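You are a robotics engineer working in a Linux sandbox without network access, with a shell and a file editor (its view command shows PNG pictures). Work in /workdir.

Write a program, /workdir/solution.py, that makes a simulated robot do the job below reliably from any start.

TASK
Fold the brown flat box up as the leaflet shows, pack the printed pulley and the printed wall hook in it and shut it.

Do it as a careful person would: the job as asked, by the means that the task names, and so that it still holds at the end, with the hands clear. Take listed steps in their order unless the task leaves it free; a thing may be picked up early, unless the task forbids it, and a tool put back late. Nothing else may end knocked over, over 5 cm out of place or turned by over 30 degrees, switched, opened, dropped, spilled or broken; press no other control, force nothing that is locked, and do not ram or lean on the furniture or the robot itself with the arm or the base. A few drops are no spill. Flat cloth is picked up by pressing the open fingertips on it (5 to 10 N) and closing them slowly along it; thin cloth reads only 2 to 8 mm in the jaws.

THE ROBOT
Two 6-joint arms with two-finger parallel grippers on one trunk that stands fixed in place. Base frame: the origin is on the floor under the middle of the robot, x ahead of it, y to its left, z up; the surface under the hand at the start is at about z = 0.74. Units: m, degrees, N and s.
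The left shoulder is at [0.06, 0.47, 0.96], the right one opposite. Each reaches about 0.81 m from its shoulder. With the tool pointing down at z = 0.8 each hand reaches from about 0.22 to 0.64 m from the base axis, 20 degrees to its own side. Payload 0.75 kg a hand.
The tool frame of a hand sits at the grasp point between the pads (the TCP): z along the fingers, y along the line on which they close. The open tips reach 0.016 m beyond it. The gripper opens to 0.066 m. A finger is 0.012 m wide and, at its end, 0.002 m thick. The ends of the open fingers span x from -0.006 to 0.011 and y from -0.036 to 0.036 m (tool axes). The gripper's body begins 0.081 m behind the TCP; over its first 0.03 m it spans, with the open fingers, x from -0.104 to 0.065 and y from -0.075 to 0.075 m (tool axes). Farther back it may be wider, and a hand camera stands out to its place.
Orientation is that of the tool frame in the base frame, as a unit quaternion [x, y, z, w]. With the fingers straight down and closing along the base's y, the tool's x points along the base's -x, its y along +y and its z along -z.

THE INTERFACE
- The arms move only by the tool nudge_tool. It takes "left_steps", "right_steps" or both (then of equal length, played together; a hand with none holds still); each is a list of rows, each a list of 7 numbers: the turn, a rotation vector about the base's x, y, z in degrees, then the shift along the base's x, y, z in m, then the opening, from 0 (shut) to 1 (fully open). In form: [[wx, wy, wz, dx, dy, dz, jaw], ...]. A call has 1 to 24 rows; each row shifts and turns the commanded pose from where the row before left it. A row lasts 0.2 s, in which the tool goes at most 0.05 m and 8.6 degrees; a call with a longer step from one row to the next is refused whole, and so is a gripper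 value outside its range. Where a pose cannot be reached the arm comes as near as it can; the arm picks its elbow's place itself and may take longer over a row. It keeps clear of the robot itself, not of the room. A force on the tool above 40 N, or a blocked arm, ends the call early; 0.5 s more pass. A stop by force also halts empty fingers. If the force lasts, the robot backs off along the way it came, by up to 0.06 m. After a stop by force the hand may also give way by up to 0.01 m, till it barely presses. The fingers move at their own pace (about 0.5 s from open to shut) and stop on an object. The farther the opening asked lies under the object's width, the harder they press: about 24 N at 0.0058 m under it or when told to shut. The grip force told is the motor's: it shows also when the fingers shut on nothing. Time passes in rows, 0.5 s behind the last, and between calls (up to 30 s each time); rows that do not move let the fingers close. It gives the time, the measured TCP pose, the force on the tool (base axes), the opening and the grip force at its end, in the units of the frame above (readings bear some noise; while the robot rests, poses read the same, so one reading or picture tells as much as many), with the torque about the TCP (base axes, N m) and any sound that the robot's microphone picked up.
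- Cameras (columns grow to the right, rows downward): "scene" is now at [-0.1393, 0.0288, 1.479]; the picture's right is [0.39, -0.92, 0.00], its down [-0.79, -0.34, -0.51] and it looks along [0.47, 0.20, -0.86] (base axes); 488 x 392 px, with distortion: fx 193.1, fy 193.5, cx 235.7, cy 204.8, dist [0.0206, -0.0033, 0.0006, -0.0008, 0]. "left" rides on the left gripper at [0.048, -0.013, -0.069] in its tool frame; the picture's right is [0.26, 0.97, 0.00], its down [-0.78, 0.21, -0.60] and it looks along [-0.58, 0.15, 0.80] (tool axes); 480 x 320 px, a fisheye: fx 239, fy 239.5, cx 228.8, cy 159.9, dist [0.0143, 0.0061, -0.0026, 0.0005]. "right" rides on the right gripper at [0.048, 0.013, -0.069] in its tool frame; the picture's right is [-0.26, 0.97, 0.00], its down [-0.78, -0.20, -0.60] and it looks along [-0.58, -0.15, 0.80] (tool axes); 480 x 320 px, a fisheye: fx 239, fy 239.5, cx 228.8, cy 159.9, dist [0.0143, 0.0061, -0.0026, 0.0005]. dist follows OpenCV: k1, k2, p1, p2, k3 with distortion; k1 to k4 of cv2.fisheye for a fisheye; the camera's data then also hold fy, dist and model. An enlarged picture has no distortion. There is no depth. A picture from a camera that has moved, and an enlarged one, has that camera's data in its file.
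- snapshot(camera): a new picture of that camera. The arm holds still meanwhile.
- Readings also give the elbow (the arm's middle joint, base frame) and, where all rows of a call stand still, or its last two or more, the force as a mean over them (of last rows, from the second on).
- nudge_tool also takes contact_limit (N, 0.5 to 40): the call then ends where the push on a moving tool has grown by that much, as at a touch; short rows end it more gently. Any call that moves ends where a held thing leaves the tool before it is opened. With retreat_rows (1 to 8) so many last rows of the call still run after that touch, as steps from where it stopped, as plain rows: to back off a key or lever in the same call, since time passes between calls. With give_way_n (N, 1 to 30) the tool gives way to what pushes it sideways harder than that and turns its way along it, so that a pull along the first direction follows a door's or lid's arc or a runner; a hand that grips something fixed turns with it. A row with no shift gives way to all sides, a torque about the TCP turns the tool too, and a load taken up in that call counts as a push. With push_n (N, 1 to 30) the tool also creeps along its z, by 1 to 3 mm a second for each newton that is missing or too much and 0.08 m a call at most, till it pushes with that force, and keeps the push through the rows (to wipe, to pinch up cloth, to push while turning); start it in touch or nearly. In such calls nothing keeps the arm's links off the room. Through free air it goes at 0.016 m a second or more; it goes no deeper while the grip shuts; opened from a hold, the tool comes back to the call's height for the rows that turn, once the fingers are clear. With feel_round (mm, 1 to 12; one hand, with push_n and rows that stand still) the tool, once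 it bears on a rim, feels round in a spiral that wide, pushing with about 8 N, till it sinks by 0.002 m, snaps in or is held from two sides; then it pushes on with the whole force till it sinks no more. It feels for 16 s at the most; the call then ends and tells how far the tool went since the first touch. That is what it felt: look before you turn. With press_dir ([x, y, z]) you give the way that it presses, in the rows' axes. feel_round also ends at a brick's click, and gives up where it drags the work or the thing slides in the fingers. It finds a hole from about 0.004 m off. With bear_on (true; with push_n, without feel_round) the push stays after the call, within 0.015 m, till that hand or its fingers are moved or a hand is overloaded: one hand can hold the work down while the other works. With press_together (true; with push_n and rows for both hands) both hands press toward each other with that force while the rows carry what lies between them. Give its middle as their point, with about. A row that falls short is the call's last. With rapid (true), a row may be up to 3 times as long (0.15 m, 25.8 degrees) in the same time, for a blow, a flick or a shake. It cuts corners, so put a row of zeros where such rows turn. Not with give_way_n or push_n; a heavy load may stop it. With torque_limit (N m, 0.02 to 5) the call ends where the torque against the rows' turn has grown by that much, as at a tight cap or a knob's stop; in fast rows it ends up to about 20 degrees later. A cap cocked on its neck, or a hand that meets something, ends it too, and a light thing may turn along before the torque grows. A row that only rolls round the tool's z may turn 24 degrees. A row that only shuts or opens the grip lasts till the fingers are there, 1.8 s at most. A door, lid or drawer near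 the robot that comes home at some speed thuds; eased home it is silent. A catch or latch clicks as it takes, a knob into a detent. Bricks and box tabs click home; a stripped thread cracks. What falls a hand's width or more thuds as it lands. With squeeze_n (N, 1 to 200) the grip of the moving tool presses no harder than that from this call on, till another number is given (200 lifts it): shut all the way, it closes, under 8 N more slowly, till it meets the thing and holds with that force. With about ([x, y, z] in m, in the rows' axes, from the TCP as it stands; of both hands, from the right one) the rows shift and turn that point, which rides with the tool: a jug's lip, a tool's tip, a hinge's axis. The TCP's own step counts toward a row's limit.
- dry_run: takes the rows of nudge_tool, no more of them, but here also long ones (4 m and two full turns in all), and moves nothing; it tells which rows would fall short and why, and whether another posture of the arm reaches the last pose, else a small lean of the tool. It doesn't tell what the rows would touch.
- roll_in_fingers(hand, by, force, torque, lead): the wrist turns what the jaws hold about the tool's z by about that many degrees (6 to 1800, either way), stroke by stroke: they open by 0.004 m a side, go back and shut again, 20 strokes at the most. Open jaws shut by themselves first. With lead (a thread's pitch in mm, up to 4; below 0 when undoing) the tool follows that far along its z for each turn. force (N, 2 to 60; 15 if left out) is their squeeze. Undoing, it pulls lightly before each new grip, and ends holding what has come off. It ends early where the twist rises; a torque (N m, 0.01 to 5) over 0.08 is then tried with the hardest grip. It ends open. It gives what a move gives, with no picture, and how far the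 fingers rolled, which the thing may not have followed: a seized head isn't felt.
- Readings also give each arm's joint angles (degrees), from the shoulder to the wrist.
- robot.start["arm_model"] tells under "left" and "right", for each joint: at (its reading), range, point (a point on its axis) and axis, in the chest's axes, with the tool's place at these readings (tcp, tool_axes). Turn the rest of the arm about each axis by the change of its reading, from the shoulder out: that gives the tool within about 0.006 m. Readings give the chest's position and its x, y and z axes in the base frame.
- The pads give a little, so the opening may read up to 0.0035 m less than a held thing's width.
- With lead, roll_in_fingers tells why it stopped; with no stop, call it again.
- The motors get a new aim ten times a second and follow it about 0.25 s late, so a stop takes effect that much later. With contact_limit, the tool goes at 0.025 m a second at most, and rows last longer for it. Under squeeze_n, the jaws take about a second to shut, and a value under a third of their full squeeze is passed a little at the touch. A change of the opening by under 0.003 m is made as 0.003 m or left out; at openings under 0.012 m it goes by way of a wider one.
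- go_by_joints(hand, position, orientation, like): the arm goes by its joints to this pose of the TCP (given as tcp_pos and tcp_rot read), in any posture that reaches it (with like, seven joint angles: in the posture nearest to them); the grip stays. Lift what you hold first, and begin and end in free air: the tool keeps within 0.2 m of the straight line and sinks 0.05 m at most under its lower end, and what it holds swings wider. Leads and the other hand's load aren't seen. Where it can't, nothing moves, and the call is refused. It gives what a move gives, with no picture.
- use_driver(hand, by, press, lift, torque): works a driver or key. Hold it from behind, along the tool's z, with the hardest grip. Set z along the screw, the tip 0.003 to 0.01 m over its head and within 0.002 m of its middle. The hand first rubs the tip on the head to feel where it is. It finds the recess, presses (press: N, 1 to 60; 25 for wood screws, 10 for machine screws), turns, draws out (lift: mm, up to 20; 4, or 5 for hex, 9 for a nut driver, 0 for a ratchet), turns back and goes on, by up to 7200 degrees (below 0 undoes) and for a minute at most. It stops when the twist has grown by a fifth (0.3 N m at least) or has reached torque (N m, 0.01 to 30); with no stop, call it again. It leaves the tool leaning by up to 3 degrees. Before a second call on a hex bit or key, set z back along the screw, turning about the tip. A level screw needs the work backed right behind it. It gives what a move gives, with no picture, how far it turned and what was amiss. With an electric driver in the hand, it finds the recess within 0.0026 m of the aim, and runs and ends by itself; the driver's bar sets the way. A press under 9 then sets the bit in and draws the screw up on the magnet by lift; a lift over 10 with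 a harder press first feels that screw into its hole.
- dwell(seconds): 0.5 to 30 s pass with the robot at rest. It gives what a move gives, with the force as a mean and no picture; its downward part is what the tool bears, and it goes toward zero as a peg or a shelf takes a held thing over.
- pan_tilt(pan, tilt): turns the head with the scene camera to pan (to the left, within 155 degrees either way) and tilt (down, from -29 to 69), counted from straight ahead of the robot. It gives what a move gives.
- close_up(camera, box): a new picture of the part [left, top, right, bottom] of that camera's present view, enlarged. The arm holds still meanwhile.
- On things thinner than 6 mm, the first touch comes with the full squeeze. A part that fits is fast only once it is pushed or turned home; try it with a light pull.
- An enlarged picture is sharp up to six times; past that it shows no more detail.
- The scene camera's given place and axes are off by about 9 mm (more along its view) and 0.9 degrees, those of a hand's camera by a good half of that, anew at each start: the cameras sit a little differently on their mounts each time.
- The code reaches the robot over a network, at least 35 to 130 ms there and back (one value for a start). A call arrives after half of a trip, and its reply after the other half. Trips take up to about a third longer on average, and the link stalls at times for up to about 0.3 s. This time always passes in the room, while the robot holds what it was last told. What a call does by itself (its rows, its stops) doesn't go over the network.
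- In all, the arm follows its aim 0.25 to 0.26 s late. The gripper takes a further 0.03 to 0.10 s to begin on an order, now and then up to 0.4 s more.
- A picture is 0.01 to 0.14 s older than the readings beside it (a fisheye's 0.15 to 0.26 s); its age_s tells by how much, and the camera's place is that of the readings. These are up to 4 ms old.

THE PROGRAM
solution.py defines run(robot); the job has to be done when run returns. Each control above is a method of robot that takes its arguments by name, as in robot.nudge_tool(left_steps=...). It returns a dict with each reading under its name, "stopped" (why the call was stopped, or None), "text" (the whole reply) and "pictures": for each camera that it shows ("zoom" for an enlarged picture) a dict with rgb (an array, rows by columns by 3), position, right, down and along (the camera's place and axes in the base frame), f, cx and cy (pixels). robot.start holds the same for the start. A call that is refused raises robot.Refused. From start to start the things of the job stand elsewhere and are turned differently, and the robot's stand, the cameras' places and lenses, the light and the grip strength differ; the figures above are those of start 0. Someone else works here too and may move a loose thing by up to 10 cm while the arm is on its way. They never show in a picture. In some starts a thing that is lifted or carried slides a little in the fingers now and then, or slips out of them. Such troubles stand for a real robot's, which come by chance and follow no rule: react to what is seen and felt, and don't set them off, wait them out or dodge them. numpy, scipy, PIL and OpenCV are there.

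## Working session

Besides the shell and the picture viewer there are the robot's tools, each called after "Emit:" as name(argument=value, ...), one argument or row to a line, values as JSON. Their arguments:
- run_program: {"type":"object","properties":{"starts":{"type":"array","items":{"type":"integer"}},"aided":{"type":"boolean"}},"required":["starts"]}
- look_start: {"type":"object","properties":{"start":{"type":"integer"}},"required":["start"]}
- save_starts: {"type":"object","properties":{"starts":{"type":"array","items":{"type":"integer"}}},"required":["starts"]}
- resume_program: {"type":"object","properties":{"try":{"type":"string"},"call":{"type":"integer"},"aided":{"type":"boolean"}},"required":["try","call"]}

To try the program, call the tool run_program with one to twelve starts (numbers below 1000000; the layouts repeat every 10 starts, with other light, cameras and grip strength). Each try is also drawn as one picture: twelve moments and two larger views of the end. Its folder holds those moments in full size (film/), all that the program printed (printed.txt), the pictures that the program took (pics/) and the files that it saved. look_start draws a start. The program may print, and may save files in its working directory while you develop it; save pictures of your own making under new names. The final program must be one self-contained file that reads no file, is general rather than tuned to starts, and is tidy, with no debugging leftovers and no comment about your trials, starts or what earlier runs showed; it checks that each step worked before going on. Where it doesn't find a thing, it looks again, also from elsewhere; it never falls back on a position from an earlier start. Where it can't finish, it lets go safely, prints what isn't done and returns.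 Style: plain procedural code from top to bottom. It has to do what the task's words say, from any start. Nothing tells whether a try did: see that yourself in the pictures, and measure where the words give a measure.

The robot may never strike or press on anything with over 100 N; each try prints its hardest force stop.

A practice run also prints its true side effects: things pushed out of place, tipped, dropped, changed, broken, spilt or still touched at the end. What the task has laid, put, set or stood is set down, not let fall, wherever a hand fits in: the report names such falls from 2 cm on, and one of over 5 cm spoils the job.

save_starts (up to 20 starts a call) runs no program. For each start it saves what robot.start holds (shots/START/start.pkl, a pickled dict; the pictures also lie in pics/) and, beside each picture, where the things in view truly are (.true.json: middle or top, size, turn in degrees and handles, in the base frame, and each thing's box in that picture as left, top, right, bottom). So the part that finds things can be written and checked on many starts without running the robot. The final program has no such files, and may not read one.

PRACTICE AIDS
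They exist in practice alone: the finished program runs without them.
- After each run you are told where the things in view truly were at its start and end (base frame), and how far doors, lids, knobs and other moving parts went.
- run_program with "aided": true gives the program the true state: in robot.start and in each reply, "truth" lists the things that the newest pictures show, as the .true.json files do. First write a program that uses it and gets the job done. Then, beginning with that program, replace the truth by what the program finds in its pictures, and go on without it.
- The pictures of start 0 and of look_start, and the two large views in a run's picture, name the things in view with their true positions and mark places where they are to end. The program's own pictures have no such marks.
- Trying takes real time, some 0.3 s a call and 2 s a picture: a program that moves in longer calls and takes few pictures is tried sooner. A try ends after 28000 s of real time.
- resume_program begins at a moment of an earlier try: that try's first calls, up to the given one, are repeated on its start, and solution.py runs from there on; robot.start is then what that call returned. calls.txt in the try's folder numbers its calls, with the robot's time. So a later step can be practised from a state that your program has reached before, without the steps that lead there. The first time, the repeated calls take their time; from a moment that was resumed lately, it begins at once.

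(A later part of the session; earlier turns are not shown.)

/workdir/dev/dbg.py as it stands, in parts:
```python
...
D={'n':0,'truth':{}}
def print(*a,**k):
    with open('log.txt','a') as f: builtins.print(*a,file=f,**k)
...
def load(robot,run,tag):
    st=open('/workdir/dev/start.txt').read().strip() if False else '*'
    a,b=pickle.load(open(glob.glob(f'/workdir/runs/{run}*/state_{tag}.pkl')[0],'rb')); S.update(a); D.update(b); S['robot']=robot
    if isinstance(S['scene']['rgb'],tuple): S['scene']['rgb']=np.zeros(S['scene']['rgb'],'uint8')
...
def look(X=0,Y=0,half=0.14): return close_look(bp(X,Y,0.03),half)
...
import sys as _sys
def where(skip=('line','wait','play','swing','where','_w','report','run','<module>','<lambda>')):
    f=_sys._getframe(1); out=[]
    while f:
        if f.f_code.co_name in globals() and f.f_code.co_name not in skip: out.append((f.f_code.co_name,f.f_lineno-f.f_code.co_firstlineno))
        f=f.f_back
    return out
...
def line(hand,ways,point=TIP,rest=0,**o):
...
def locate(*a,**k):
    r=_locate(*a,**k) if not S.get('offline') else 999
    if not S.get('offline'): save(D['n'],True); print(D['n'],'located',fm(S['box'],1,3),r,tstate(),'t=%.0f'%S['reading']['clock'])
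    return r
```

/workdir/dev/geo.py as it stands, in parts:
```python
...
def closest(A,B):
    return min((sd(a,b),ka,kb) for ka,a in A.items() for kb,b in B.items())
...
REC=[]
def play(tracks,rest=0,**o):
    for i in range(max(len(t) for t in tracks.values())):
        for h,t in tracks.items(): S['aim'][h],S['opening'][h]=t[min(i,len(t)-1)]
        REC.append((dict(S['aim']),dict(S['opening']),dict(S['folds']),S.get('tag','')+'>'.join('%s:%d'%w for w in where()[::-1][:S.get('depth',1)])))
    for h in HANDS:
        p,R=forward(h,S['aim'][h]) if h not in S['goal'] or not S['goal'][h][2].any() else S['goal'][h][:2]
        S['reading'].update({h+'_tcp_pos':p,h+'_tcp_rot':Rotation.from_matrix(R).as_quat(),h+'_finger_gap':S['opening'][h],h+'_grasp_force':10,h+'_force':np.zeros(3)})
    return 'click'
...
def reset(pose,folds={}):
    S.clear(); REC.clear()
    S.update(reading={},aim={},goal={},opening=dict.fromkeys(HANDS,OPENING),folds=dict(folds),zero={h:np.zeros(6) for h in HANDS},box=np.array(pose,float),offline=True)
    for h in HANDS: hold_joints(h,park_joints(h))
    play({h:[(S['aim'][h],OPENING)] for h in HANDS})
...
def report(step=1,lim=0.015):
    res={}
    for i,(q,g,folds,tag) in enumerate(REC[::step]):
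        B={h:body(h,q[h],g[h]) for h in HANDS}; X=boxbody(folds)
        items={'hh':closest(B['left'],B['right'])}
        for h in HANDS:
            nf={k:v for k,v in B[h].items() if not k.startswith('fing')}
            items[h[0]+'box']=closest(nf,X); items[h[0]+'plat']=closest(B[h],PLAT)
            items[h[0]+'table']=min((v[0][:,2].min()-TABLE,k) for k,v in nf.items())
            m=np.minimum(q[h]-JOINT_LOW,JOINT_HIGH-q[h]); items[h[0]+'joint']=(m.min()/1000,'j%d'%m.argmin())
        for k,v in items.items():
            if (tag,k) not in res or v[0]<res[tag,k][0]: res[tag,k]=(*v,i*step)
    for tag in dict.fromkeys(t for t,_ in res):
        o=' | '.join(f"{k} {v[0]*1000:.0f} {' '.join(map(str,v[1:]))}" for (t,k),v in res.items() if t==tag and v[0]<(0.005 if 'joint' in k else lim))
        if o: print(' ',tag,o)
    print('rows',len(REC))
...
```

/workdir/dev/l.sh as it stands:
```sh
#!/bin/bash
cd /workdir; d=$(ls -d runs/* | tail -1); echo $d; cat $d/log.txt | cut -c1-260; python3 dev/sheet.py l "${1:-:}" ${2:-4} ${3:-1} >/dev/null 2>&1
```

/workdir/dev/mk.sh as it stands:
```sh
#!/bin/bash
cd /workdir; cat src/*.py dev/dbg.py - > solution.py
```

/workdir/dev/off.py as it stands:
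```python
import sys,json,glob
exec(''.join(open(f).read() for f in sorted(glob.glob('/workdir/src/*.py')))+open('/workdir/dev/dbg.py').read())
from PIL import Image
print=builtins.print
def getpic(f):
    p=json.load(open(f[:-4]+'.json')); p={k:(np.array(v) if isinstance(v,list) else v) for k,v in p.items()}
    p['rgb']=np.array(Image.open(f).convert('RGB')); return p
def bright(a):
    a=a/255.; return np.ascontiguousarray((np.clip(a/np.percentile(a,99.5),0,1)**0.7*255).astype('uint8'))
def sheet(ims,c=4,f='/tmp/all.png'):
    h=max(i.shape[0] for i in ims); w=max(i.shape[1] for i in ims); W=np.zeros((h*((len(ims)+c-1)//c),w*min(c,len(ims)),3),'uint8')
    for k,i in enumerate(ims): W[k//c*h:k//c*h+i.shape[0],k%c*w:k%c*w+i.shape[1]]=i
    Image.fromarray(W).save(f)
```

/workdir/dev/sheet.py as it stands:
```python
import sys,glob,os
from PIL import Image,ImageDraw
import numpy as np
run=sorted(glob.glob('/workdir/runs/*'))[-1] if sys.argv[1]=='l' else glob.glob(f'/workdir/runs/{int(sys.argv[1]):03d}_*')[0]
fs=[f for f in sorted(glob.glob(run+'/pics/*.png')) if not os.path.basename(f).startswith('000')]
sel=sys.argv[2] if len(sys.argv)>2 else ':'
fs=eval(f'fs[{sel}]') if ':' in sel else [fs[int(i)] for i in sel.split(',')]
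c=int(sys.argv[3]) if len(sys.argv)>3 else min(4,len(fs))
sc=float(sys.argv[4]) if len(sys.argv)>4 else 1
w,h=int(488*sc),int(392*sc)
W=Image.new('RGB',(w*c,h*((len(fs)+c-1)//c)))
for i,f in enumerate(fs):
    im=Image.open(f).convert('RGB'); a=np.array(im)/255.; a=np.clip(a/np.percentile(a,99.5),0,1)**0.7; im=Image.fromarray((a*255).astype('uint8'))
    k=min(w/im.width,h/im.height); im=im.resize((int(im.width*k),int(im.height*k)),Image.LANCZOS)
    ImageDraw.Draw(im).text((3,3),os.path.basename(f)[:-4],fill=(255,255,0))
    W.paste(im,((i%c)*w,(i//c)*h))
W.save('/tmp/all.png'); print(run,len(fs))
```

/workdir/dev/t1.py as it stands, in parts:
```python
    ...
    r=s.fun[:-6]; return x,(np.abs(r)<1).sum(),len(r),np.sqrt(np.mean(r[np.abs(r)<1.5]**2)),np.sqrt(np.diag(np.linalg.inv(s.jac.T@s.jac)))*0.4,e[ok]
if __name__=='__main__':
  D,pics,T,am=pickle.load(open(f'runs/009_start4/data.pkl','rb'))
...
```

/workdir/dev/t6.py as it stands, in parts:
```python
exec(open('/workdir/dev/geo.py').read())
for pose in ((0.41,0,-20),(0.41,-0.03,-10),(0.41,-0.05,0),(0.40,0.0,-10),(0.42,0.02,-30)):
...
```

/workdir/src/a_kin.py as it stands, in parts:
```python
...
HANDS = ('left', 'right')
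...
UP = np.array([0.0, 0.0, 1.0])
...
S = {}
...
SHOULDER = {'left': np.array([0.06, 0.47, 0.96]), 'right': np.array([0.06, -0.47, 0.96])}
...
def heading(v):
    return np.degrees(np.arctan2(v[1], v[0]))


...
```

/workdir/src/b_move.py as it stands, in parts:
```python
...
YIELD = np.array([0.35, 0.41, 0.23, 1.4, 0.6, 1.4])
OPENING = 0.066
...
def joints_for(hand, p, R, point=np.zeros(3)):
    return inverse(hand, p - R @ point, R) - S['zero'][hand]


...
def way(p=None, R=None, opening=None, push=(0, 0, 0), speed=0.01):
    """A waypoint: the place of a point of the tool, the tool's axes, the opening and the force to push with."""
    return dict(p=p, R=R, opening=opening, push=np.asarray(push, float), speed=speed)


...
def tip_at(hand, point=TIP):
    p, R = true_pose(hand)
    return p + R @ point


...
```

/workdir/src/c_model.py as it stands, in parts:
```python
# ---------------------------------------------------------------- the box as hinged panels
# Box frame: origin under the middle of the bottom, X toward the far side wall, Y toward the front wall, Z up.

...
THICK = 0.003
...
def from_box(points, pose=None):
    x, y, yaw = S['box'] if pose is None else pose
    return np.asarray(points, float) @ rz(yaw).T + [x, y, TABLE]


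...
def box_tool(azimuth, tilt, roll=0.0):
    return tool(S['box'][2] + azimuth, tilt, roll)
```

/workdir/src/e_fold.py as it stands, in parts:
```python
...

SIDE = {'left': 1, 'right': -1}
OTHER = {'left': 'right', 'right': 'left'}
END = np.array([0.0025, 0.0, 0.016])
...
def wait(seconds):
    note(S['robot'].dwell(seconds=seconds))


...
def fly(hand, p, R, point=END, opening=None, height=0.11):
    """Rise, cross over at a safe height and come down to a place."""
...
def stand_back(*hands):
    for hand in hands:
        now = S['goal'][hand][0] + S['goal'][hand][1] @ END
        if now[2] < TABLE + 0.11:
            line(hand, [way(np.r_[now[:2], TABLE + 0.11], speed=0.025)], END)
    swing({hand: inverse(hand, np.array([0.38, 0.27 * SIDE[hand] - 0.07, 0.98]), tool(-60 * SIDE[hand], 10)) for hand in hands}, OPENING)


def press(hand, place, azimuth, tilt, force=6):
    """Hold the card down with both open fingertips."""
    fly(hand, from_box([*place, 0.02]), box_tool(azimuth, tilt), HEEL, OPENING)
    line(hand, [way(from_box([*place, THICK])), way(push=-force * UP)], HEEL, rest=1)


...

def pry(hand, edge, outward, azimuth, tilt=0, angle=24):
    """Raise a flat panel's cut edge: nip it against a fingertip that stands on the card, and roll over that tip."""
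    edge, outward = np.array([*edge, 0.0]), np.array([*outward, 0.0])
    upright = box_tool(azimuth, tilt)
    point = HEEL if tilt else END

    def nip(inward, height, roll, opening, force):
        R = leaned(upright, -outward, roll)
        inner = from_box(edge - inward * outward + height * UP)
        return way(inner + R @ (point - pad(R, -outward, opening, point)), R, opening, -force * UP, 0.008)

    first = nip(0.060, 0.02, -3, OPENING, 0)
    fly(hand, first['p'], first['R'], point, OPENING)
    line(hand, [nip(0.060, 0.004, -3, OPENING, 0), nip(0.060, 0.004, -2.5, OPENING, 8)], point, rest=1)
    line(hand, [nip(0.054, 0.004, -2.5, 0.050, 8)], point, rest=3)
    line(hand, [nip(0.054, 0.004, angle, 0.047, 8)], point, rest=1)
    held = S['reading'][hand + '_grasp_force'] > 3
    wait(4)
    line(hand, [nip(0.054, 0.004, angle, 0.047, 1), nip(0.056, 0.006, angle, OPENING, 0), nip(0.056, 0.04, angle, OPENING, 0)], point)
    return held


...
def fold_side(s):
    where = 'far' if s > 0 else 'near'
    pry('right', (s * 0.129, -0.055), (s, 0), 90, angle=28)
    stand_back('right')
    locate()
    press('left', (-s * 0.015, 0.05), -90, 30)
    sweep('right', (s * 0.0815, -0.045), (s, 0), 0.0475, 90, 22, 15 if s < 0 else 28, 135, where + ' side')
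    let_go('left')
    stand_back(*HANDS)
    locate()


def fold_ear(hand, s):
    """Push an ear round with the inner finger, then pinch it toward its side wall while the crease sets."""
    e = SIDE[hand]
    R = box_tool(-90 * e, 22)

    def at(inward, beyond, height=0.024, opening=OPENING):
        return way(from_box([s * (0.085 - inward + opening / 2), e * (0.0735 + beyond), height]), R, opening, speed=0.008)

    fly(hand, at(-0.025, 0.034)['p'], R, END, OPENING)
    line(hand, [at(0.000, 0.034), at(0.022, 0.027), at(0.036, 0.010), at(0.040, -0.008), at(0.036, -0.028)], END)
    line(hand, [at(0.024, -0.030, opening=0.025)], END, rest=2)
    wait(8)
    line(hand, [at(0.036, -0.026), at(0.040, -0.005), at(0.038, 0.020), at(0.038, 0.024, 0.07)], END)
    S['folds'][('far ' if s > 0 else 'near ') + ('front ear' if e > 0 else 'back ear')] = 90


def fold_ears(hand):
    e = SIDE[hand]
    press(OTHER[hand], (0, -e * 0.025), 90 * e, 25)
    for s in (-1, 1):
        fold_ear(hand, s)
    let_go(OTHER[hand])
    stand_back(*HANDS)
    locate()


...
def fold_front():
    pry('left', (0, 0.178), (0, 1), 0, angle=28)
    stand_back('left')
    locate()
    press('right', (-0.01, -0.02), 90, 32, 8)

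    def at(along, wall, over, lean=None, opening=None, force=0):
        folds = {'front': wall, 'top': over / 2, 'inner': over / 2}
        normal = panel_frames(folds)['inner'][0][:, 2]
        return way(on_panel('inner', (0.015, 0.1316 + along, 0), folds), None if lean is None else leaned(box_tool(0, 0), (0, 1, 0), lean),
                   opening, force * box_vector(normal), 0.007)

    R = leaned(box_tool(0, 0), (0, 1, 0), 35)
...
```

```bash
cd /workdir; python3 - <<'EOF'
s=open('src/e_fold.py').read()
a=s.index('def press('); b=s.index('def pry(')
s=s[:a]+'''def heel(R):
    """The middle between the fingertips' lowest corners."""
    return np.array([0.0085 if R[2, 0] < 0 else -0.003, 0.0, 0.016])


def hold(hand, place, azimuth, tilt, roll=0, pose=None, force=6):
    """Hold the card down with both open fingertips; with a pose, slide the box there under them."""
    point = heel(box_tool(azimuth, tilt, roll))
    fly(hand, from_box([*place, 0.02]), box_tool(azimuth, tilt, roll), point, OPENING)
    line(hand, [way(from_box([*place, THICK])), way(push=-force * UP)], point, rest=1)
    if pose is not None:
        S['box'] = np.array(pose, float)
        line(hand, [way(from_box([*place, THICK]), box_tool(azimuth, tilt, roll), push=-force * UP, speed=0.012)], point, rest=1)


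def let_go(hand):
    point = heel(S['goal'][hand][1])
    p = tip_at(hand, point)
    line(hand, [way(p, speed=0.008), way(p + 0.02 * UP)], point)


def shift_box(pose):
    """Slide the box to a pose with the hand that reaches best."""
    def reach(hand):
        return max(np.linalg.norm((from_box([0, 0, 0], at) - SHOULDER[hand])[:2]) for at in (S['box'], pose))

    hand = min(HANDS, key=reach)
    azimuth = heading(from_box([0, 0, 0]) + from_box([0, 0, 0], pose) - 2 * SHOULDER[hand]) - (S['box'][2] + pose[2]) / 2
    hold(hand, (0, 0), azimuth, np.clip(300 * (reach(hand) - 0.56), 10, 35), pose=pose, force=5)
    let_go(hand)
    stand_back(hand)
    locate()


'''+s[b:]
s=s.replace("press('left', (-s * 0.015, 0.05), -90, 30)","hold('left', (-s * 0.015, 0.05), -90, 30)")
s=s.replace("press(OTHER[hand], (0, -e * 0.025), 90 * e, 25)","hold(OTHER[hand], *P['ears'](e))")
s=s.replace("press('right', (-0.01, -0.02), 90, 32, 8)","hold('right', *P['front'], force=8)")
s=s.replace("fly(hand, at(-0.025, 0.034)['p'], R, END, OPENING)\n    line(hand, [at(0.000, 0.034), ","fly(hand, at(-0.022, 0.034, opening=0.03)['p'], R, END, 0.03)\n    line(hand, [at(0.000, 0.034, opening=0.045), ")
s=s.replace("R = box_tool(-90 * e, 22)","R = box_tool(-90 * e, P['eartilt'])")
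s=s.replace("SIDE = {","P = {'ears': lambda e: ((0, -e * 0.02), 90 * e, 28, 0), 'front': ((-0.01, -0.02), 90, 28, 180), 'eartilt': 22}\nSIDE = {")
open('src/e_fold.py','w').write(s)
EOF
sed -i "s/def where(skip=('line',/def where(skip=('line','attempt',/" dev/dbg.py
cat > dev/t7.py <<'EOF'
exec(open('/workdir/dev/geo.py').read())
def attempt(label,pose,folds,f,step=3,lim=0.012):
    reset(pose,folds); print(label,pose)
    try: f()
    except Failed as e: print('  FAIL',e,REC[-1][3])
    report(step,lim)
if __name__=='__main__':
  for pose in ((0.43,-0.06,-10),(0.43,-0.07,0),(0.425,-0.05,-20)):
    attempt('sides',pose,{},lambda:(fold_side(-1),fold_side(1)))
    attempt('back ears',pose,{'near side':81,'far side':81},lambda:fold_ears('right'))
  F={'near side':81,'far side':81,'near back ear':90,'far back ear':90}
  for pose in ((0.42,0.03,0),(0.42,0.03,10)):
    attempt('front',pose,F,lambda:(fold_ears('left'),fold_front()))
EOF
time python3 dev/t7.py
```

```text
sides (0.43, -0.06, -10)
  FAIL a place is out of the right arm's reach fold_side:6
  fold_side:2 rjoint 4 j1 153
  fold_side:6 lbox 10 rail near front ear 198 | rplat 3 rail plat 87 | rjoint 3 j2 207
rows 209
back ears (0.43, -0.06, -10)
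  fold_ears:4 lbox 7 rail near front ear 24
rows 133
sides (0.43, -0.07, 0)
  FAIL a place is out of the right arm's reach fold_side:6
  fold_side:2 rjoint -0 j1 156
  fold_side:6 lbox 10 rail near front ear 201 | rjoint -1 j4 87
rows 213
back ears (0.43, -0.07, 0)
  fold_ears:4 lbox 8 rail near front ear 24
rows 135
sides (0.425, -0.05, -20)
  fold_side:2 rplat 11 rail plat 21
  fold_side:5 ljoint 4 j1 72
  fold_side:6 lbox 10 rail near front ear 201 | ljoint 3 j1 75 | rplat -1 rail plat 90
  fold_side:7 ljoint 4 j1 117
rows 262
back ears (0.425, -0.05, -20)
  fold_ears:2 ljoint 5 j1 21
  fold_ears:4 lbox 7 rail near front ear 24 | ljoint 3 j1 24 | rplat 6 fing+1 plat 39
rows 134
front (0.42, 0.03, 0)
  fold_ears:2 rbox 8 rail far back ear 21
  fold_ears:4 rbox 8 rail far back ear 24
  fold_front:14 rbox 4 rail far back ear 216
  fold_front:15 rbox 4 rail far back ear 228
  fold_front:16 rbox 4 rail far back ear 234
  fold_front:18 rbox 4 rail far back ear 258
  fold_front:20 rbox 4 rail far back ear 270
  fold_front:21 rbox 4 rail far back ear 288
  fold_front:24 rbox 4 rail far back ear 303
  fold_front:26 rbox 4 rail far back ear 309
  fold_front:28 rbox 4 rail far back ear 315
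  fold_front:29 hh 9 rail cam 318 | rbox 4 rail far back ear 318
  fold_front:31 hh 11 rail cam 324 | rbox 4 rail far back ear 324
  fold_front:32 hh 10 rail cam 336
  fold_front:33 hh -5 rail cam 342
rows 364
front (0.42, 0.03, 10)
  fold_ears:2 rbox 7 cam near back ear 21
  fold_ears:4 rbox 7 rail far back ear 24
  fold_ears:5 rbox 7 cam near back ear 114
  fold_front:4 rbox 3 rail far back ear 213
  fold_front:14 rbox 3 rail far back ear 216
  fold_front:15 rbox 3 rail far back ear 231
  fold_front:16 rbox 3 rail far back ear 237
  fold_front:18 rbox 3 rail far back ear 258
  fold_front:20 rbox 3 rail far back ear 270
  fold_front:21 rbox 3 rail far back ear 288
  fold_front:24 rbox 3 rail far back ear 306
  fold_front:26 rbox 3 rail far back ear 309
  fold_front:28 hh 8 rail cam 318 | rbox 3 rail far back ear 315
  fold_front:29 hh 10 rail cam 321 | rbox 3 rail far back ear 321
  fold_front:31 hh 10 rail cam 324 | rbox 3 rail far back ear 324
  fold_front:33 hh 2 rail cam 342
rows 363
real	0m7.765s
user	0m7.892s
sys	0m0.036s
```

```bash
cd /workdir; python3 - <<'EOF'
s=open('src/e_fold.py').read()
s=s.replace("0.0475, 90, 22, 15 if s < 0 else 28, 135","0.0475, 90, 22 if s < 0 else 28, 18 if s < 0 else 12, 135")
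s=s.replace("'front': ((-0.01, -0.02), 90, 28, 180)","'front': ((-0.01, -0.032), 90, 30, 180)")
open('src/e_fold.py','w').write(s)
g=open('dev/geo.py').read()
g=g.replace("REC=[]","REC=[]; YIELD=YIELD*0")
open('dev/geo.py','w').write(g)
EOF
cat > dev/t8.py <<'EOF'
__name__='x'
exec(open('/workdir/dev/t7.py').read())
attempt('near',(0.44,-0.055,-12),{},lambda:fold_side(-1))
attempt('far',(0.415,-0.055,-12),{'near side':81},lambda:fold_side(1))
attempt('back ears',(0.425,-0.045,-10),{'near side':81,'far side':81},lambda:fold_ears('right'))
F={'near side':81,'far side':81,'near back ear':90,'far back ear':90}
attempt('front',(0.42,0.03,0),F,lambda:(fold_ears('left'),fold_front()))
EOF
python3 dev/t8.py
dev/mk.sh <<'EOF'
def run(robot):
    load(robot,'016_start6','cal')
    try:
        shift_box((0.44,-0.055,-12)); fold_side(-1)
        shift_box((0.418,-0.055,-12)); fold_side(1)
        look(); 
        D['film']=['fold_ear']
        fold_ears('right')
        look()
    except Failed as e: print('FAILED',e); look()
EOF
```

```text
near (0.44, -0.055, -12)
  fold_side:6 rplat 7 rail plat 87
rows 137
far (0.415, -0.055, -12)
rows 134
back ears (0.425, -0.045, -10)
rows 133
front (0.42, 0.03, 0)
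  fold_front:29 hh 7 rail cam 318
  fold_front:31 hh 10 rail cam 324
  fold_front:33 hh 7 rail cam 342
rows 364
```

Emit:
resume_program(
  try="016_start6",
  call=40,
  aided=true,
)

```text
start 6: the program ran to its end; ended at 209 s after 72 calls; force stops 1, the hardest at 40 N; side effects: print box right back ear is still touched; picture: runs/024_start6/film.png
truly, at the start (base frame, m): brown flat box middle [0.434, 0.014, 0.741], turned 170.0 degrees; printed pulley middle [0.653, 0.134, 0.749], turned 99.0 degrees; brown flat box inside top [0.434, 0.012, 0.743], turned 170.0 degrees; printed wall hook middle [0.566, -0.216, 0.749], turned -100.0 degrees; brown flat box lid middle [0.4, -0.18, 0.741], turned to 0.0 degrees (shut 90.0, open 0.0); brown flat box lid flap middle [0.384, -0.269, 0.741], turned to 0.0 degrees (shut 90.0, open 0.0); brown flat box right lid wing middle [0.306, -0.166, 0.741], turned to 0.0 degrees (shut 90.0, open 0.0); planet gear middle [0.385, 0.695, 0.752], turned 101.0 degrees; brown flat box left lid wing middle [0.494, -0.199, 0.741], turned to 0.0 degrees (shut 90.0, open 0.0); brown flat box back wall middle [0.417, -0.086, 0.741], turned to -0.0 degrees (shut 90.0, open 0.0); planet gear middle [0.41, 0.772, 0.752], turned 112.0 degrees; brown flat box right back ear middle [0.313, -0.067, 0.741], turned to 0.0 degrees (shut 90.0, open 0.0); brown flat box left back ear middle [0.521, -0.103, 0.741], turned to 0.0 degrees (shut 90.0, open 0.0); sun gear middle [0.385, 0.535, 0.769], turned -83.0 degrees; brown flat box right side middle [0.33, 0.032, 0.741], turned to -0.0 degrees (shut 90.0, open 0.0); ring gear middle [0.56, 0.715, 0.748], turned -90.0 degrees
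truly, at the end (base frame, m): brown flat box middle [0.451, -0.037, 0.741], turned 173.0 degrees; printed pulley middle [0.653, 0.134, 0.749], turned 99.0 degrees; brown flat box inside top [0.45, -0.038, 0.743], turned 173.0 degrees; printed wall hook middle [0.567, -0.216, 0.75], turned -99.0 degrees; brown flat box right back ear middle [0.365, -0.127, 0.765], turned to 3.1 degrees (shut 90.0, open 0.0); brown flat box right side middle [0.375, -0.028, 0.765], turned to 103.0 degrees (shut 90.0, open 0.0); brown flat box front wall middle [0.462, 0.064, 0.742], turned to 0.8 degrees (shut 90.0, open 0.0); brown flat box left side middle [0.536, -0.047, 0.765], turned to 79.1 degrees (shut 90.0, open 0.0); brown flat box right front ear middle [0.386, 0.074, 0.765], turned to -0.7 degrees (shut 90.0, open 0.0); brown flat box wall top middle [0.465, 0.091, 0.742], turned to -0.0 degrees (shut 90.0, open 0.0); brown flat box back wall middle [0.439, -0.137, 0.742], turned to 0.0 degrees (shut 90.0, open 0.0); brown flat box left front ear middle [0.548, 0.055, 0.765], turned to -0.6 degrees (shut 90.0, open 0.0); brown flat box right lid wing middle [0.333, -0.223, 0.742], turned to 0.3 degrees (shut 90.0, open 0.0); brown flat box inner wall middle [0.469, 0.118, 0.743], turned to -0.0 degrees (shut 90.0, open 0.0); brown flat box left back ear middle [0.525, -0.146, 0.765], turned to -0.5 degrees (shut 90.0, open 0.0); brown flat box lid middle [0.428, -0.231, 0.742], turned to -0.0 degrees (shut 90.0, open 0.0)
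truly, parts that move: brown flat box lid turns from 90 (shut) to 0 (open) degrees: 0 at the start, -0.2 to 0 on the way, -0 at the end; brown flat box lid flap turns from 90 (shut) to 0 (open) degrees: 0 at the start, 0 to 0 on the way, 0 at the end; brown flat box right lid wing turns from 90 (shut) to 0 (open) degrees: 0 at the start, 0 to 0.3 on the way, 0.3 at the end; brown flat box left lid wing turns from 90 (shut) to 0 (open) degrees: 0 at the start, 0 to 0 on the way, 0 at the end; brown flat box back wall turns from 90 (shut) to 0 (open) degrees: -0 at the start, -0 to 0.2 on the way, 0 at the end; brown flat box right back ear turns from 90 (shut) to 0 (open) degrees: 0 at the start, -6.2 to 3.1 on the way, 3.1 at the end; brown flat box left back ear turns from 90 (shut) to 0 (open) degrees: 0 at the start, -0.5 to 0.3 on the way, -0.5 at the end; brown flat box right side turns from 90 (shut) to 0 (open) degrees: -0 at the start, -0 to 137.5 on the way, 103 at the end
```

```bash
cd /workdir; dev/l.sh
```

```text
runs/024_start6
43 hold:4 r [-1 1 4] e [-1 1 1] F [8 13 17] g66/0 box [3 2 1] 0/0
44 hold:7 r [-4 4 4] e [-4 4 1] F [9 20 1] g66/0 box [-2 12 1] 0/0
48 located [0.437 -0.045 -12.609] 183 box [3 3 1] 1/0 t=79
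51 pry:13 r [-103 -55 2] e [-1 0 -0] F [-1 2 20] g66/0 box [3 3 1] 1/0
52 pry:14 r [-103 -55 2] e [-3 -0 -1] F [-7 -14 19] g56/13 box [0 2 1] 1/0
53 pry:15 r [-100 -55 16] e [-4 0 1] F [-13 -16 22] g52/9 box [1 2 1] 1/0 sN=35
55 pry:18 r [-103 -56 50] e [-1 -1 -5] F [-0 -0 -8] g66/0 box [6 3 1] 1/0 sN=15
58 located [0.441 -0.045 -12.694] 122 box [3 3 1] 1/0 sN=15 t=99
61 hold:4 l [14 50 2] e [-1 -0 -1] F [14 -5 16] g66/0 box [3 3 1] 1/0
64 sweep:12 r [-124 -45 2] e [-4 0 -1] F [-7 -13 6] g66/0 box [3 3 1] 1/0
65 sweep:13 r [-55 -45 28] e [-0 0 -1] F [-10 -15 8] g66/1 box [3 2 1] 1/0 sN=135
67 sweep:15 r [-101 -44 33] e [1 1 -1] F [5 12 -4] g66/0 box [4 2 1] 1/0 sN=81
72 located [0.441 -0.045 -12.342] 126 box [3 2 1] 0/0 sN=81 t=132
75 hold:4 r [-0 1 4] e [-0 1 1] F [-4 -9 16] g66/0 box [3 2 1] 0/0
76 hold:7 r [4 1 4] e [4 1 1] F [13 20 2] g66/0 box [8 4 1] 1/0
80 located [0.424 -0.055 -11.263] 130 box [3 2 1] 0/0 sN=81 t=145
83 pry:13 r [101 -55 2] e [-1 0 -1] F [1 2 21] g65/0 box [3 2 1] 0/0
84 pry:14 r [102 -55 2] e [2 0 -1] F [11 10 7] g54/9 box [3 2 1] 0/0
85 pry:15 r [98 -56 16] e [3 -1 1] F [11 15 8] g50/6 box [3 2 1] 0/0 sF=35
87 pry:18 r [102 -56 51] e [-0 -1 -5] F [-2 -3 -9] g66/0 box [-3 3 1] 0/0 sF=15
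90 located [0.419 -0.053 -11.443] 87 box [3 2 1] 0/0 sN=81 sF=15 t=165
93 hold:4 l [-16 50 2] e [-1 0 -1] F [-3 2 17] g66/0 box [3 2 1] 0/0
96 sweep:12 r [126 -46 3] e [6 -1 0] F [21 14 -7] g66/0 box [3 2 1] 0/0
97 sweep:13 r [57 -46 28] e [2 -1 -2] F [17 11 -2] g66/0 box [2 1 1] -1/0 sF=134
99 sweep:15 r [100 -45 33] e [-1 0 -1] F [-14 -13 4] g66/0 box [2 1 1] -1/0 sF=79
104 located [0.418 -0.054 -11.723] 90 box [3 2 1] 1/0 sN=81 sF=79 t=197
108 hold:4 l [-0 20 3] e [-0 -0 -0] F [-7 6 15] g66/0 box [3 2 1] 1/0
   ! 111 ['stops so far: 1, the hardest at 40 N', 'stopped in row 13 (right hand): the force on the tool passed its limit at 40 N (the readings are from after the stop); the commanded pose is now the measured one']
FAILED a move was stopped: stopped in row 13 (right hand): the force on the tool passed its limit at 40 N (the readings are from after the stop); the commanded pose is now the measured one
```

View /workdir/runs/024_start6/film.png

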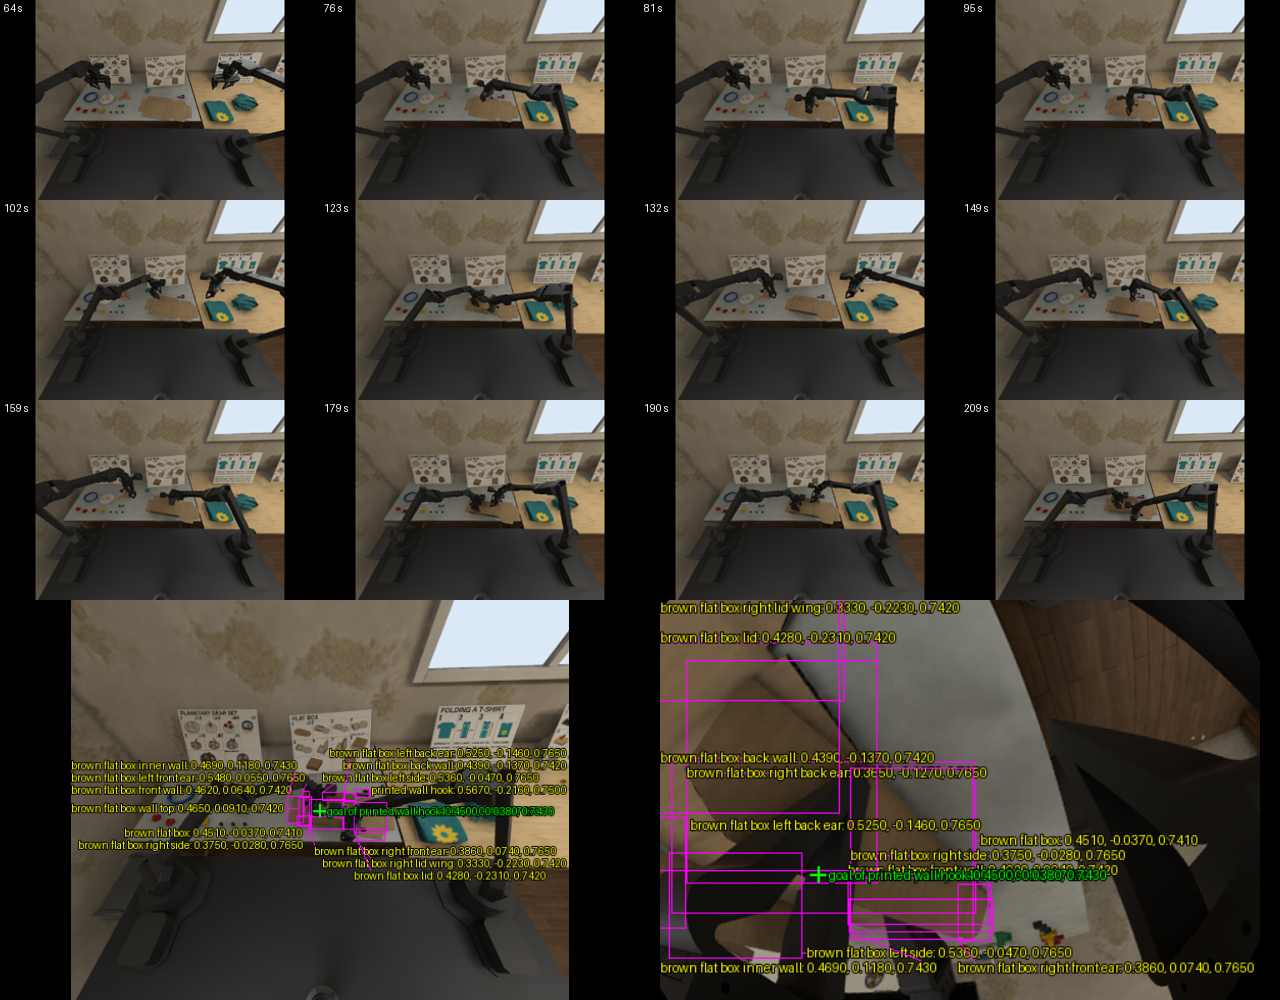

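```bash
cd /workdir; ls runs/024_start6 runs/024_start6/pics | head -80 | tr '\n' ' '; tail -8 runs/024_start6/calls.txt | cut -c1-200; cat dev/sheet.py
```

```text
runs/024_start6: calls.txt film film.png log.txt pics printed.txt solution.py state_100.pkl state_101.pkl state_102.pkl state_104.pkl state_107.pkl state_108.pkl state_110.pkl state_42.pkl state_43.pkl state_44.pkl state_45.pkl state_46.pkl state_48.pkl state_50.pkl state_51.pkl state_52.pkl state_53.pkl state_55.pkl state_56.pkl state_58.pkl state_60.pkl state_61.pkl state_63.pkl state_64.pkl state_65.pkl state_67.pkl state_68.pkl state_69.pkl state_70.pkl state_72.pkl state_74.pkl state_75.pkl state_76.pkl state_77.pkl state_78.pkl state_80.pkl state_82.pkl state_83.pkl state_84.pkl state_85.pkl state_87.pkl state_88.pkl state_90.pkl state_92.pkl state_93.pkl state_95.pkl state_96.pkl state_97.pkl state_99.pkl  runs/024_start6/pics: 051_zoom.json 051_zoom.png 061_zoom.json 061_zoom.png 074_zoom.json 074_zoom.png 092_zoom.json 092_zoom.png 101_zoom.json 101_zoom.png 113_zoom.json 113_zoom.png 130_zoom.json 130_zoom.png 131_zoom.json 131_zoom.png 139_zoom.json 139_zoom.png 105 196.9 s close_up
106 199.2 s nudge_tool
107 200.6 s nudge_tool
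108 202.2 s nudge_tool
109 204.3 s nudge_tool
110 205.7 s nudge_tool
111 208.9 s nudge_tool
112 209.0 s close_up
import sys,glob,os
from PIL import Image,ImageDraw
import numpy as np
run=sorted(glob.glob('/workdir/runs/*'))[-1] if sys.argv[1]=='l' else glob.glob(f'/workdir/runs/{int(sys.argv[1]):03d}_*')[0]
fs=[f for f in sorted(glob.glob(run+'/pics/*.png')) if not os.path.basename(f).startswith('000')]
sel=sys.argv[2] if len(sys.argv)>2 else ':'
fs=eval(f'fs[{sel}]') if ':' in sel else [fs[int(i)] for i in sel.split(',')]
c=int(sys.argv[3]) if len(sys.argv)>3 else min(4,len(fs))
sc=float(sys.argv[4]) if len(sys.argv)>4 else 1
w,h=int(488*sc),int(392*sc)
W=Image.new('RGB',(w*c,h*((len(fs)+c-1)//c)))
for i,f in enumerate(fs):
    im=Image.open(f).convert('RGB'); a=np.array(im)/255.; a=np.clip(a/np.percentile(a,99.5),0,1)**0.7; im=Image.fromarray((a*255).astype('uint8'))
    k=min(w/im.width,h/im.height); im=im.resize((int(im.width*k),int(im.height*k)),Image.LANCZOS)
    ImageDraw.Draw(im).text((3,3),os.path.basename(f)[:-4],fill=(255,255,0))
    W.paste(im,((i%c)*w,(i//c)*h))
W.save('/tmp/all.png'); print(run,len(fs))
```

```bash
cd /workdir; python3 dev/sheet.py l 7,8 2 1.5
```

```text
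/workdir/runs/024_start6 2
```

View /tmp/all.png

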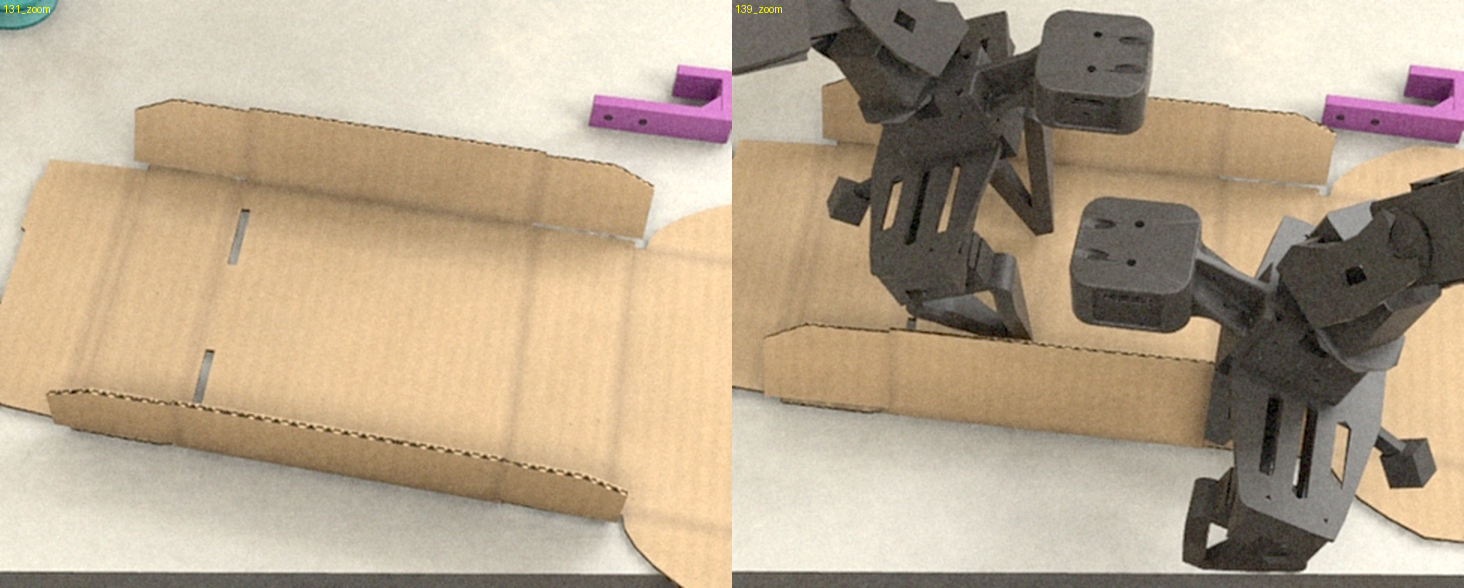

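```bash
cd /workdir; python3 - <<'EOF'
s=open('src/e_fold.py').read()
a=s.index('def fold_ear('); b=s.index('def fold_ears(')
s=s[:a]+'''def fold_ear(hand, s):
    """Take an ear by its faces, turn it round its crease and hold it there while the crease sets."""
    e = SIDE[hand]

    def at(angle, height=0.031, opening=None):
        along = np.array([-s * np.sin(np.radians(angle)), e * np.cos(np.radians(angle)), 0])
        return way(from_box([s * 0.086, e * 0.0735, height] + 0.034 * along), box_tool(heading(-along), 0), opening, speed=0.012)

    first = at(0)
    fly(hand, first['p'], first['R'], END, 0.03)
    line(hand, [at(0, opening=0)], END, rest=2)
    for a in range(20, 141, 20):
        line(hand, [at(a - 10), at(a)], END)
    wait(8)
    line(hand, [at(a) for a in np.linspace(130, 85, 4)] + [at(85, opening=0.025), at(85, 0.065)], END)
    S['folds'][('far ' if s > 0 else 'near ') + ('front ear' if e > 0 else 'back ear')] = 85


'''+s[b:]
s=s.replace("lambda e: ((0, -e * 0.02), 90 * e, 28, 0)","lambda e: ((0, -e * 0.035), 90 * e, 30, 180)")
open('src/e_fold.py','w').write(s)
EOF
cat > dev/t8.py <<'EOF'
__name__='x'
exec(open('/workdir/dev/t7.py').read())
F={'near side':81,'far side':81,'near back ear':90,'far back ear':90}
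for roll,Y in ((180,0.035),(0,0.045)):
    P['ears']=lambda e: ((0, -e * Y), 90 * e, 30, roll)
    attempt('back ears',(0.418,-0.054,-11.7),{'near side':81,'far side':81},lambda:fold_ears('right'))
    attempt('front',(0.42,0.035,5),F,lambda:(fold_ears('left')))
EOF
python3 dev/t8.py
```

```text
back ears (0.418, -0.054, -11.7)
  fold_ears:4 hh 5 cam cam 129
rows 171
front (0.42, 0.035, 5)
  fold_ears:4 hh 5 cam cam 126 | ljoint 4 j5 66
rows 173
back ears (0.418, -0.054, -11.7)
  fold_ears:4 hh 0 brack rail 75
  fold_ears:5 hh 2 brack rail 144
  fold_ears:6 hh 0 brack rail 147
rows 164
front (0.42, 0.035, 5)
  fold_ears:4 hh 0 rail brack 138 | ljoint 4 j5 66
  fold_ears:5 hh 2 rail brack 144
  fold_ears:6 hh 0 rail brack 150
rows 164
```

```bash
cd /workdir; sed -i "s/lambda e: ((0, -e \* 0.035), 90 \* e, 30, 180)/lambda e: ((0, -e * 0.042), 90 * e, 32, 180)/" src/e_fold.py; dev/mk.sh <<'EOF'
def run(robot):
    load(robot,'024_start6',104)
    try:
        D['film']=[]
        fold_ears('right')
        look()
    except Failed as e: print('FAILED',e); look()
EOF
```

```text
(no output)
```

Emit:
resume_program(
  try="024_start6",
  call=104,
  aided=true,
)

```text
start 6: the program ran to its end; ended at 268 s after 34 calls; force stops 0; side effects: none; picture: runs/025_start6/film.png
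truly, at the start (base frame, m): brown flat box middle [0.434, 0.014, 0.741], turned 170.0 degrees; printed pulley middle [0.653, 0.134, 0.749], turned 99.0 degrees; brown flat box inside top [0.434, 0.012, 0.743], turned 170.0 degrees; printed wall hook middle [0.566, -0.216, 0.749], turned -100.0 degrees; brown flat box lid middle [0.4, -0.18, 0.741], turned to 0.0 degrees (shut 90.0, open 0.0); brown flat box lid flap middle [0.384, -0.269, 0.741], turned to 0.0 degrees (shut 90.0, open 0.0); brown flat box right lid wing middle [0.306, -0.166, 0.741], turned to 0.0 degrees (shut 90.0, open 0.0); planet gear middle [0.385, 0.695, 0.752], turned 101.0 degrees; brown flat box left lid wing middle [0.494, -0.199, 0.741], turned to 0.0 degrees (shut 90.0, open 0.0); brown flat box back wall middle [0.417, -0.086, 0.741], turned to -0.0 degrees (shut 90.0, open 0.0); planet gear middle [0.41, 0.772, 0.752], turned 112.0 degrees; brown flat box right back ear middle [0.313, -0.067, 0.741], turned to 0.0 degrees (shut 90.0, open 0.0); brown flat box left back ear middle [0.521, -0.103, 0.741], turned to 0.0 degrees (shut 90.0, open 0.0); sun gear middle [0.385, 0.535, 0.769], turned -83.0 degrees; brown flat box right side middle [0.33, 0.032, 0.741], turned to -0.0 degrees (shut 90.0, open 0.0); ring gear middle [0.56, 0.715, 0.748], turned -90.0 degrees
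truly, at the end (base frame, m): brown flat box middle [0.422, -0.053, 0.742], turned 169.0 degrees; printed pulley middle [0.653, 0.134, 0.749], turned 99.0 degrees; brown flat box inside top [0.422, -0.055, 0.743], turned 169.0 degrees; printed wall hook middle [0.566, -0.216, 0.749], turned -100.0 degrees; brown flat box lid flap middle [0.367, -0.335, 0.742], turned to 0.0 degrees (shut 90.0, open 0.0); brown flat box right front ear middle [0.358, 0.063, 0.765], turned to -0.7 degrees (shut 90.0, open 0.0); brown flat box lid middle [0.385, -0.246, 0.741], turned to 0.0 degrees (shut 90.0, open 0.0); brown flat box inner wall middle [0.452, 0.099, 0.742], turned to -0.0 degrees (shut 90.0, open 0.0); brown flat box left lid wing middle [0.477, -0.267, 0.742], turned to 0.0 degrees (shut 90.0, open 0.0); pin cap middle [0.375, 0.345, 0.746], turned 90.0 degrees; folded teal t-shirt middle [0.392, -0.515, 0.771], turned -89.0 degrees; brown flat box wall top middle [0.447, 0.072, 0.742], turned to -0.0 degrees (shut 90.0, open 0.0); brown flat box right lid wing middle [0.29, -0.231, 0.742], turned to 0.0 degrees (shut 90.0, open 0.0); folded teal t-shirt middle [0.395, -0.511, 0.75], turned -91.0 degrees; brown flat box front wall middle [0.442, 0.045, 0.742], turned to 0.1 degrees (shut 90.0, open 0.0); gear crank middle [0.445, 0.372, 0.754], turned -90.0 degrees
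truly, parts that move: brown flat box lid turns from 90 (shut) to 0 (open) degrees: 0 at the start, -0.2 to 0 on the way, 0 at the end; brown flat box lid flap turns from 90 (shut) to 0 (open) degrees: 0 at the start, 0 to 0 on the way, 0 at the end; brown flat box right lid wing turns from 90 (shut) to 0 (open) degrees: 0 at the start, 0 to 0 on the way, 0 at the end; brown flat box left lid wing turns from 90 (shut) to 0 (open) degrees: 0 at the start, 0 to 0 on the way, 0 at the end; brown flat box back wall turns from 90 (shut) to 0 (open) degrees: -0 at the start, -0 to 0.2 on the way, -0 at the end; brown flat box right back ear turns from 90 (shut) to 0 (open) degrees: 0 at the start, -6.2 to 140.5 on the way, 83 at the end; brown flat box left back ear turns from 90 (shut) to 0 (open) degrees: 0 at the start, -1.3 to 142.1 on the way, 84 at the end; brown flat box right side turns from 90 (shut) to 0 (open) degrees: -0 at the start, -0 to 137.5 on the way, 81.2 at the end
```

```bash
cd /workdir; dev/l.sh
```

```text
runs/025_start6
107 hold:4 l [-1 41 2] e [-1 -1 -1] F [-5 4 15] g66/0 box [3 2 1] 1/0
110 fold_ear:10 r [-84 -109 28] e [2 -1 -3] F [4 2 4] g2/22 box [3 2 1] 1/0 sN=86 bN=-2
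111 fold_ear:12 r [-72 -107 29] e [3 -2 -2] F [-5 -13 2] g2/22 box [3 2 1] 1/0 sN=88 bN=18
112 fold_ear:12 r [-60 -101 29] e [4 -1 -2] F [-6 -13 3] g2/22 box [3 2 1] 1/0 bN=38
113 fold_ear:12 r [-53 -92 30] e [4 -1 -1] F [-5 -13 3] g2/22 box [3 2 1] -0/0 bN=58
114 fold_ear:12 r [-48 -81 30] e [4 -1 -1] F [-4 -14 1] g2/22 box [3 2 1] -0/0 bN=78
115 fold_ear:12 r [-48 -69 30] e [5 -1 -1] F [-5 -14 1] g2/22 box [3 2 1] -0/0 bN=99
116 fold_ear:12 r [-52 -57 30] e [5 -1 -1] F [-3 -11 0] g2/22 box [3 2 1] -0/0 bN=119
117 fold_ear:12 r [-60 -48 30] e [4 -0 -1] F [-3 -8 2] g2/22 box [3 2 1] -0/0 bN=139
119 fold_ear:14 r [-51 -77 62] e [1 -1 -3] F [-1 -1 -9] g25/0 box [3 2 1] -0/0 sN=81 bN=83
123 fold_ear:10 r [84 -108 28] e [-2 -1 -3] F [-6 -4 7] g2/22 box [3 2 1] -0/0 sF=87
124 fold_ear:12 r [72 -106 29] e [-3 -1 -2] F [11 13 -2] g2/22 box [3 2 1] -0/0 sF=89 bF=18
125 fold_ear:12 r [61 -100 29] e [-3 -0 -2] F [11 14 -2] g2/22 box [3 2 1] 1/0 bF=39
126 fold_ear:12 r [53 -91 29] e [-3 -0 -2] F [-16 -19 4] g2/22 box [3 2 1] 1/0 bF=60
127 fold_ear:12 r [49 -79 29] e [-4 -0 -2] F [-15 -17 5] g2/22 box [3 2 1] 1/0 bF=80
128 fold_ear:12 r [49 -67 29] e [-4 0 -2] F [-17 -19 2] g2/22 box [3 2 1] 1/0 bF=100
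129 fold_ear:12 r [53 -56 29] e [-3 1 -2] F [-17 -20 3] g2/22 box [4 2 1] 1/0 bF=121
130 fold_ear:12 r [61 -47 29] e [-3 1 -2] F [-17 -22 4] g2/22 box [4 2 1] 1/0 bF=141
132 fold_ear:14 r [51 -77 61] e [-1 -0 -4] F [-1 -1 -9] g25/0 box [4 2 1] 1/0 sF=79 bF=84
137 located [0.419 -0.055 -11.405] 92 box [2 3 2] 0/0 sN=81 sF=79 bN=83 bF=84 t=268
```

```bash
cd /workdir; python3 - <<'EOF'
s=open('src/e_fold.py').read()
s=s.replace("def hold(hand, place, azimuth, tilt, roll=0, pose=None, force=6):","def hold(hand, place, azimuth, tilt, roll=0, opening=OPENING, pose=None, force=6):")
s=s.replace("box_tool(azimuth, tilt, roll), point, OPENING)","box_tool(azimuth, tilt, roll), point, opening)")
s=s.replace("90 * e, 32, 180)","90 * e, 32, 180, 0.012)").replace("'front': ((-0.01, -0.032), 90, 30, 180)","'front': ((0, -0.034), 90, 32, 180, 0.012)")
s=s.replace("""    for a in range(20, 141, 20):
        line(hand, [at(a - 10), at(a)], END)
""","""    line(hand, [at(a) for a in np.linspace(12, 144, 12)], END)
""").replace("s * 0.086","s * 0.085")
open('src/e_fold.py','w').write(s)
g=open('dev/geo.py').read()
g=g.replace("S.get('tag','')+'>'","(list(tracks)[0][0] if len(tracks)==1 else 'b')+' '+S.get('tag','')+'>'")
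g=g.replace("            m=np.minimum(q[h]","            if tag[0] not in (h[0],'b'): items[h[0]+'fing']=closest({k:v for k,v in B[h].items() if k.startswith('fing')},{k:v for k,v in X.items() if k not in ('bottom','lid')})\n            m=np.minimum(q[h]")
open('dev/geo.py','w').write(g)
EOF
cat > dev/t8.py <<'EOF'
__name__='x'
exec(open('/workdir/dev/t7.py').read())
F={'near side':81,'far side':81,'near back ear':86,'far back ear':86}
attempt('back ears',(0.418,-0.054,-11.7),{'near side':81,'far side':81},lambda:fold_ears('right'),lim=0.008)
attempt('front',(0.42,0.035,8),F,lambda:(fold_ears('left'),fold_front()),lim=0.008)
EOF
python3 dev/t8.py;  dev/mk.sh <<'EOF'
def run(robot):
    load(robot,'025_start6',137)
    try:
        shift_box((0.42,0.04,8))
        fold_ears('left')
        D['film']=['fold_front']; D['at']=(0,0.08,0.13)
        fold_front()
        look()
    except Failed as e: print('FAILED',e); look()
EOF
```

```text
back ears (0.418, -0.054, -11.7)
rows 163
front (0.42, 0.035, 8)
  l fold_ears:4 ljoint -1 j5 63 | rfing 2 fing+1 far back ear 24
  l fold_front:14 rfing 1 fing+1 far back ear 246
  l fold_front:15 rfing 1 fing+1 far back ear 258
  l fold_front:16 rfing 1 fing+1 far back ear 264
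  l fold_front:18 rfing 1 fing+1 far back ear 288
  l fold_front:20 rfing 1 fing+1 far back ear 300
  l fold_front:21 rfing 1 fing+1 far back ear 318
  l fold_front:24 rfing 1 fing+1 far back ear 333
  l fold_front:26 rfing 1 fing+1 far back ear 339
  l fold_front:28 rfing 1 fing+1 far back ear 345
  l fold_front:29 rfing 1 fing+1 far back ear 348
  l fold_front:31 rfing 1 fing+1 far back ear 354
rows 393
```

```bash
cd /workdir; python3 - <<'EOF'
s=open('src/e_fold.py').read()
s=s.replace("""    line(hand, [at(a) for a in np.linspace(12, 144, 12)], END)
    wait(8)
    line(hand, [at(a) for a in np.linspace(130, 85, 4)] + [at(85, opening=0.025), at(85, 0.065)], END)
    S['folds'][('far ' if s > 0 else 'near ') + ('front ear' if e > 0 else 'back ear')] = 85
""","""    most = max(a for a in range(100, 146) if abs(joints_for(hand, at(a)['p'], at(a)['R'], END)[5]) < 168 and (a < 101 or joints_for(hand, at(a)['p'], at(a)['R'], END)[5] * joints_for(hand, at(100)['p'], at(100)['R'], END)[5] > -5000))
    line(hand, [at(a) for a in np.linspace(12, most, 12)], END)
    wait(8)
    rest = 0.6 * most
    line(hand, [at(a) for a in np.linspace(most - 12, rest, 4)] + [at(rest, opening=0.025), at(rest, 0.065)], END)
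    S['folds'][('far ' if s > 0 else 'near ') + ('front ear' if e > 0 else 'back ear')] = rest
""")
open('src/e_fold.py','w').write(s)
EOF
sed -i 's/(0.42,0.035,8)/(0.42,0.04,0)/' dev/t8.py; python3 dev/t8.py | grep -v rfing;  dev/mk.sh <<'EOF'
def run(robot):
    load(robot,'025_start6',137)
    try:
        shift_box((0.42,0.045,0))
        fold_ears('left')
        D['film']=['fold_front']; D['at']=(0,0.08,0.13)
        fold_front()
        look()
    except Failed as e: print('FAILED',e); look()
EOF
```

```text
back ears (0.418, -0.054, -11.7)
rows 163
front (0.42, 0.04, 0)
rows 393
```

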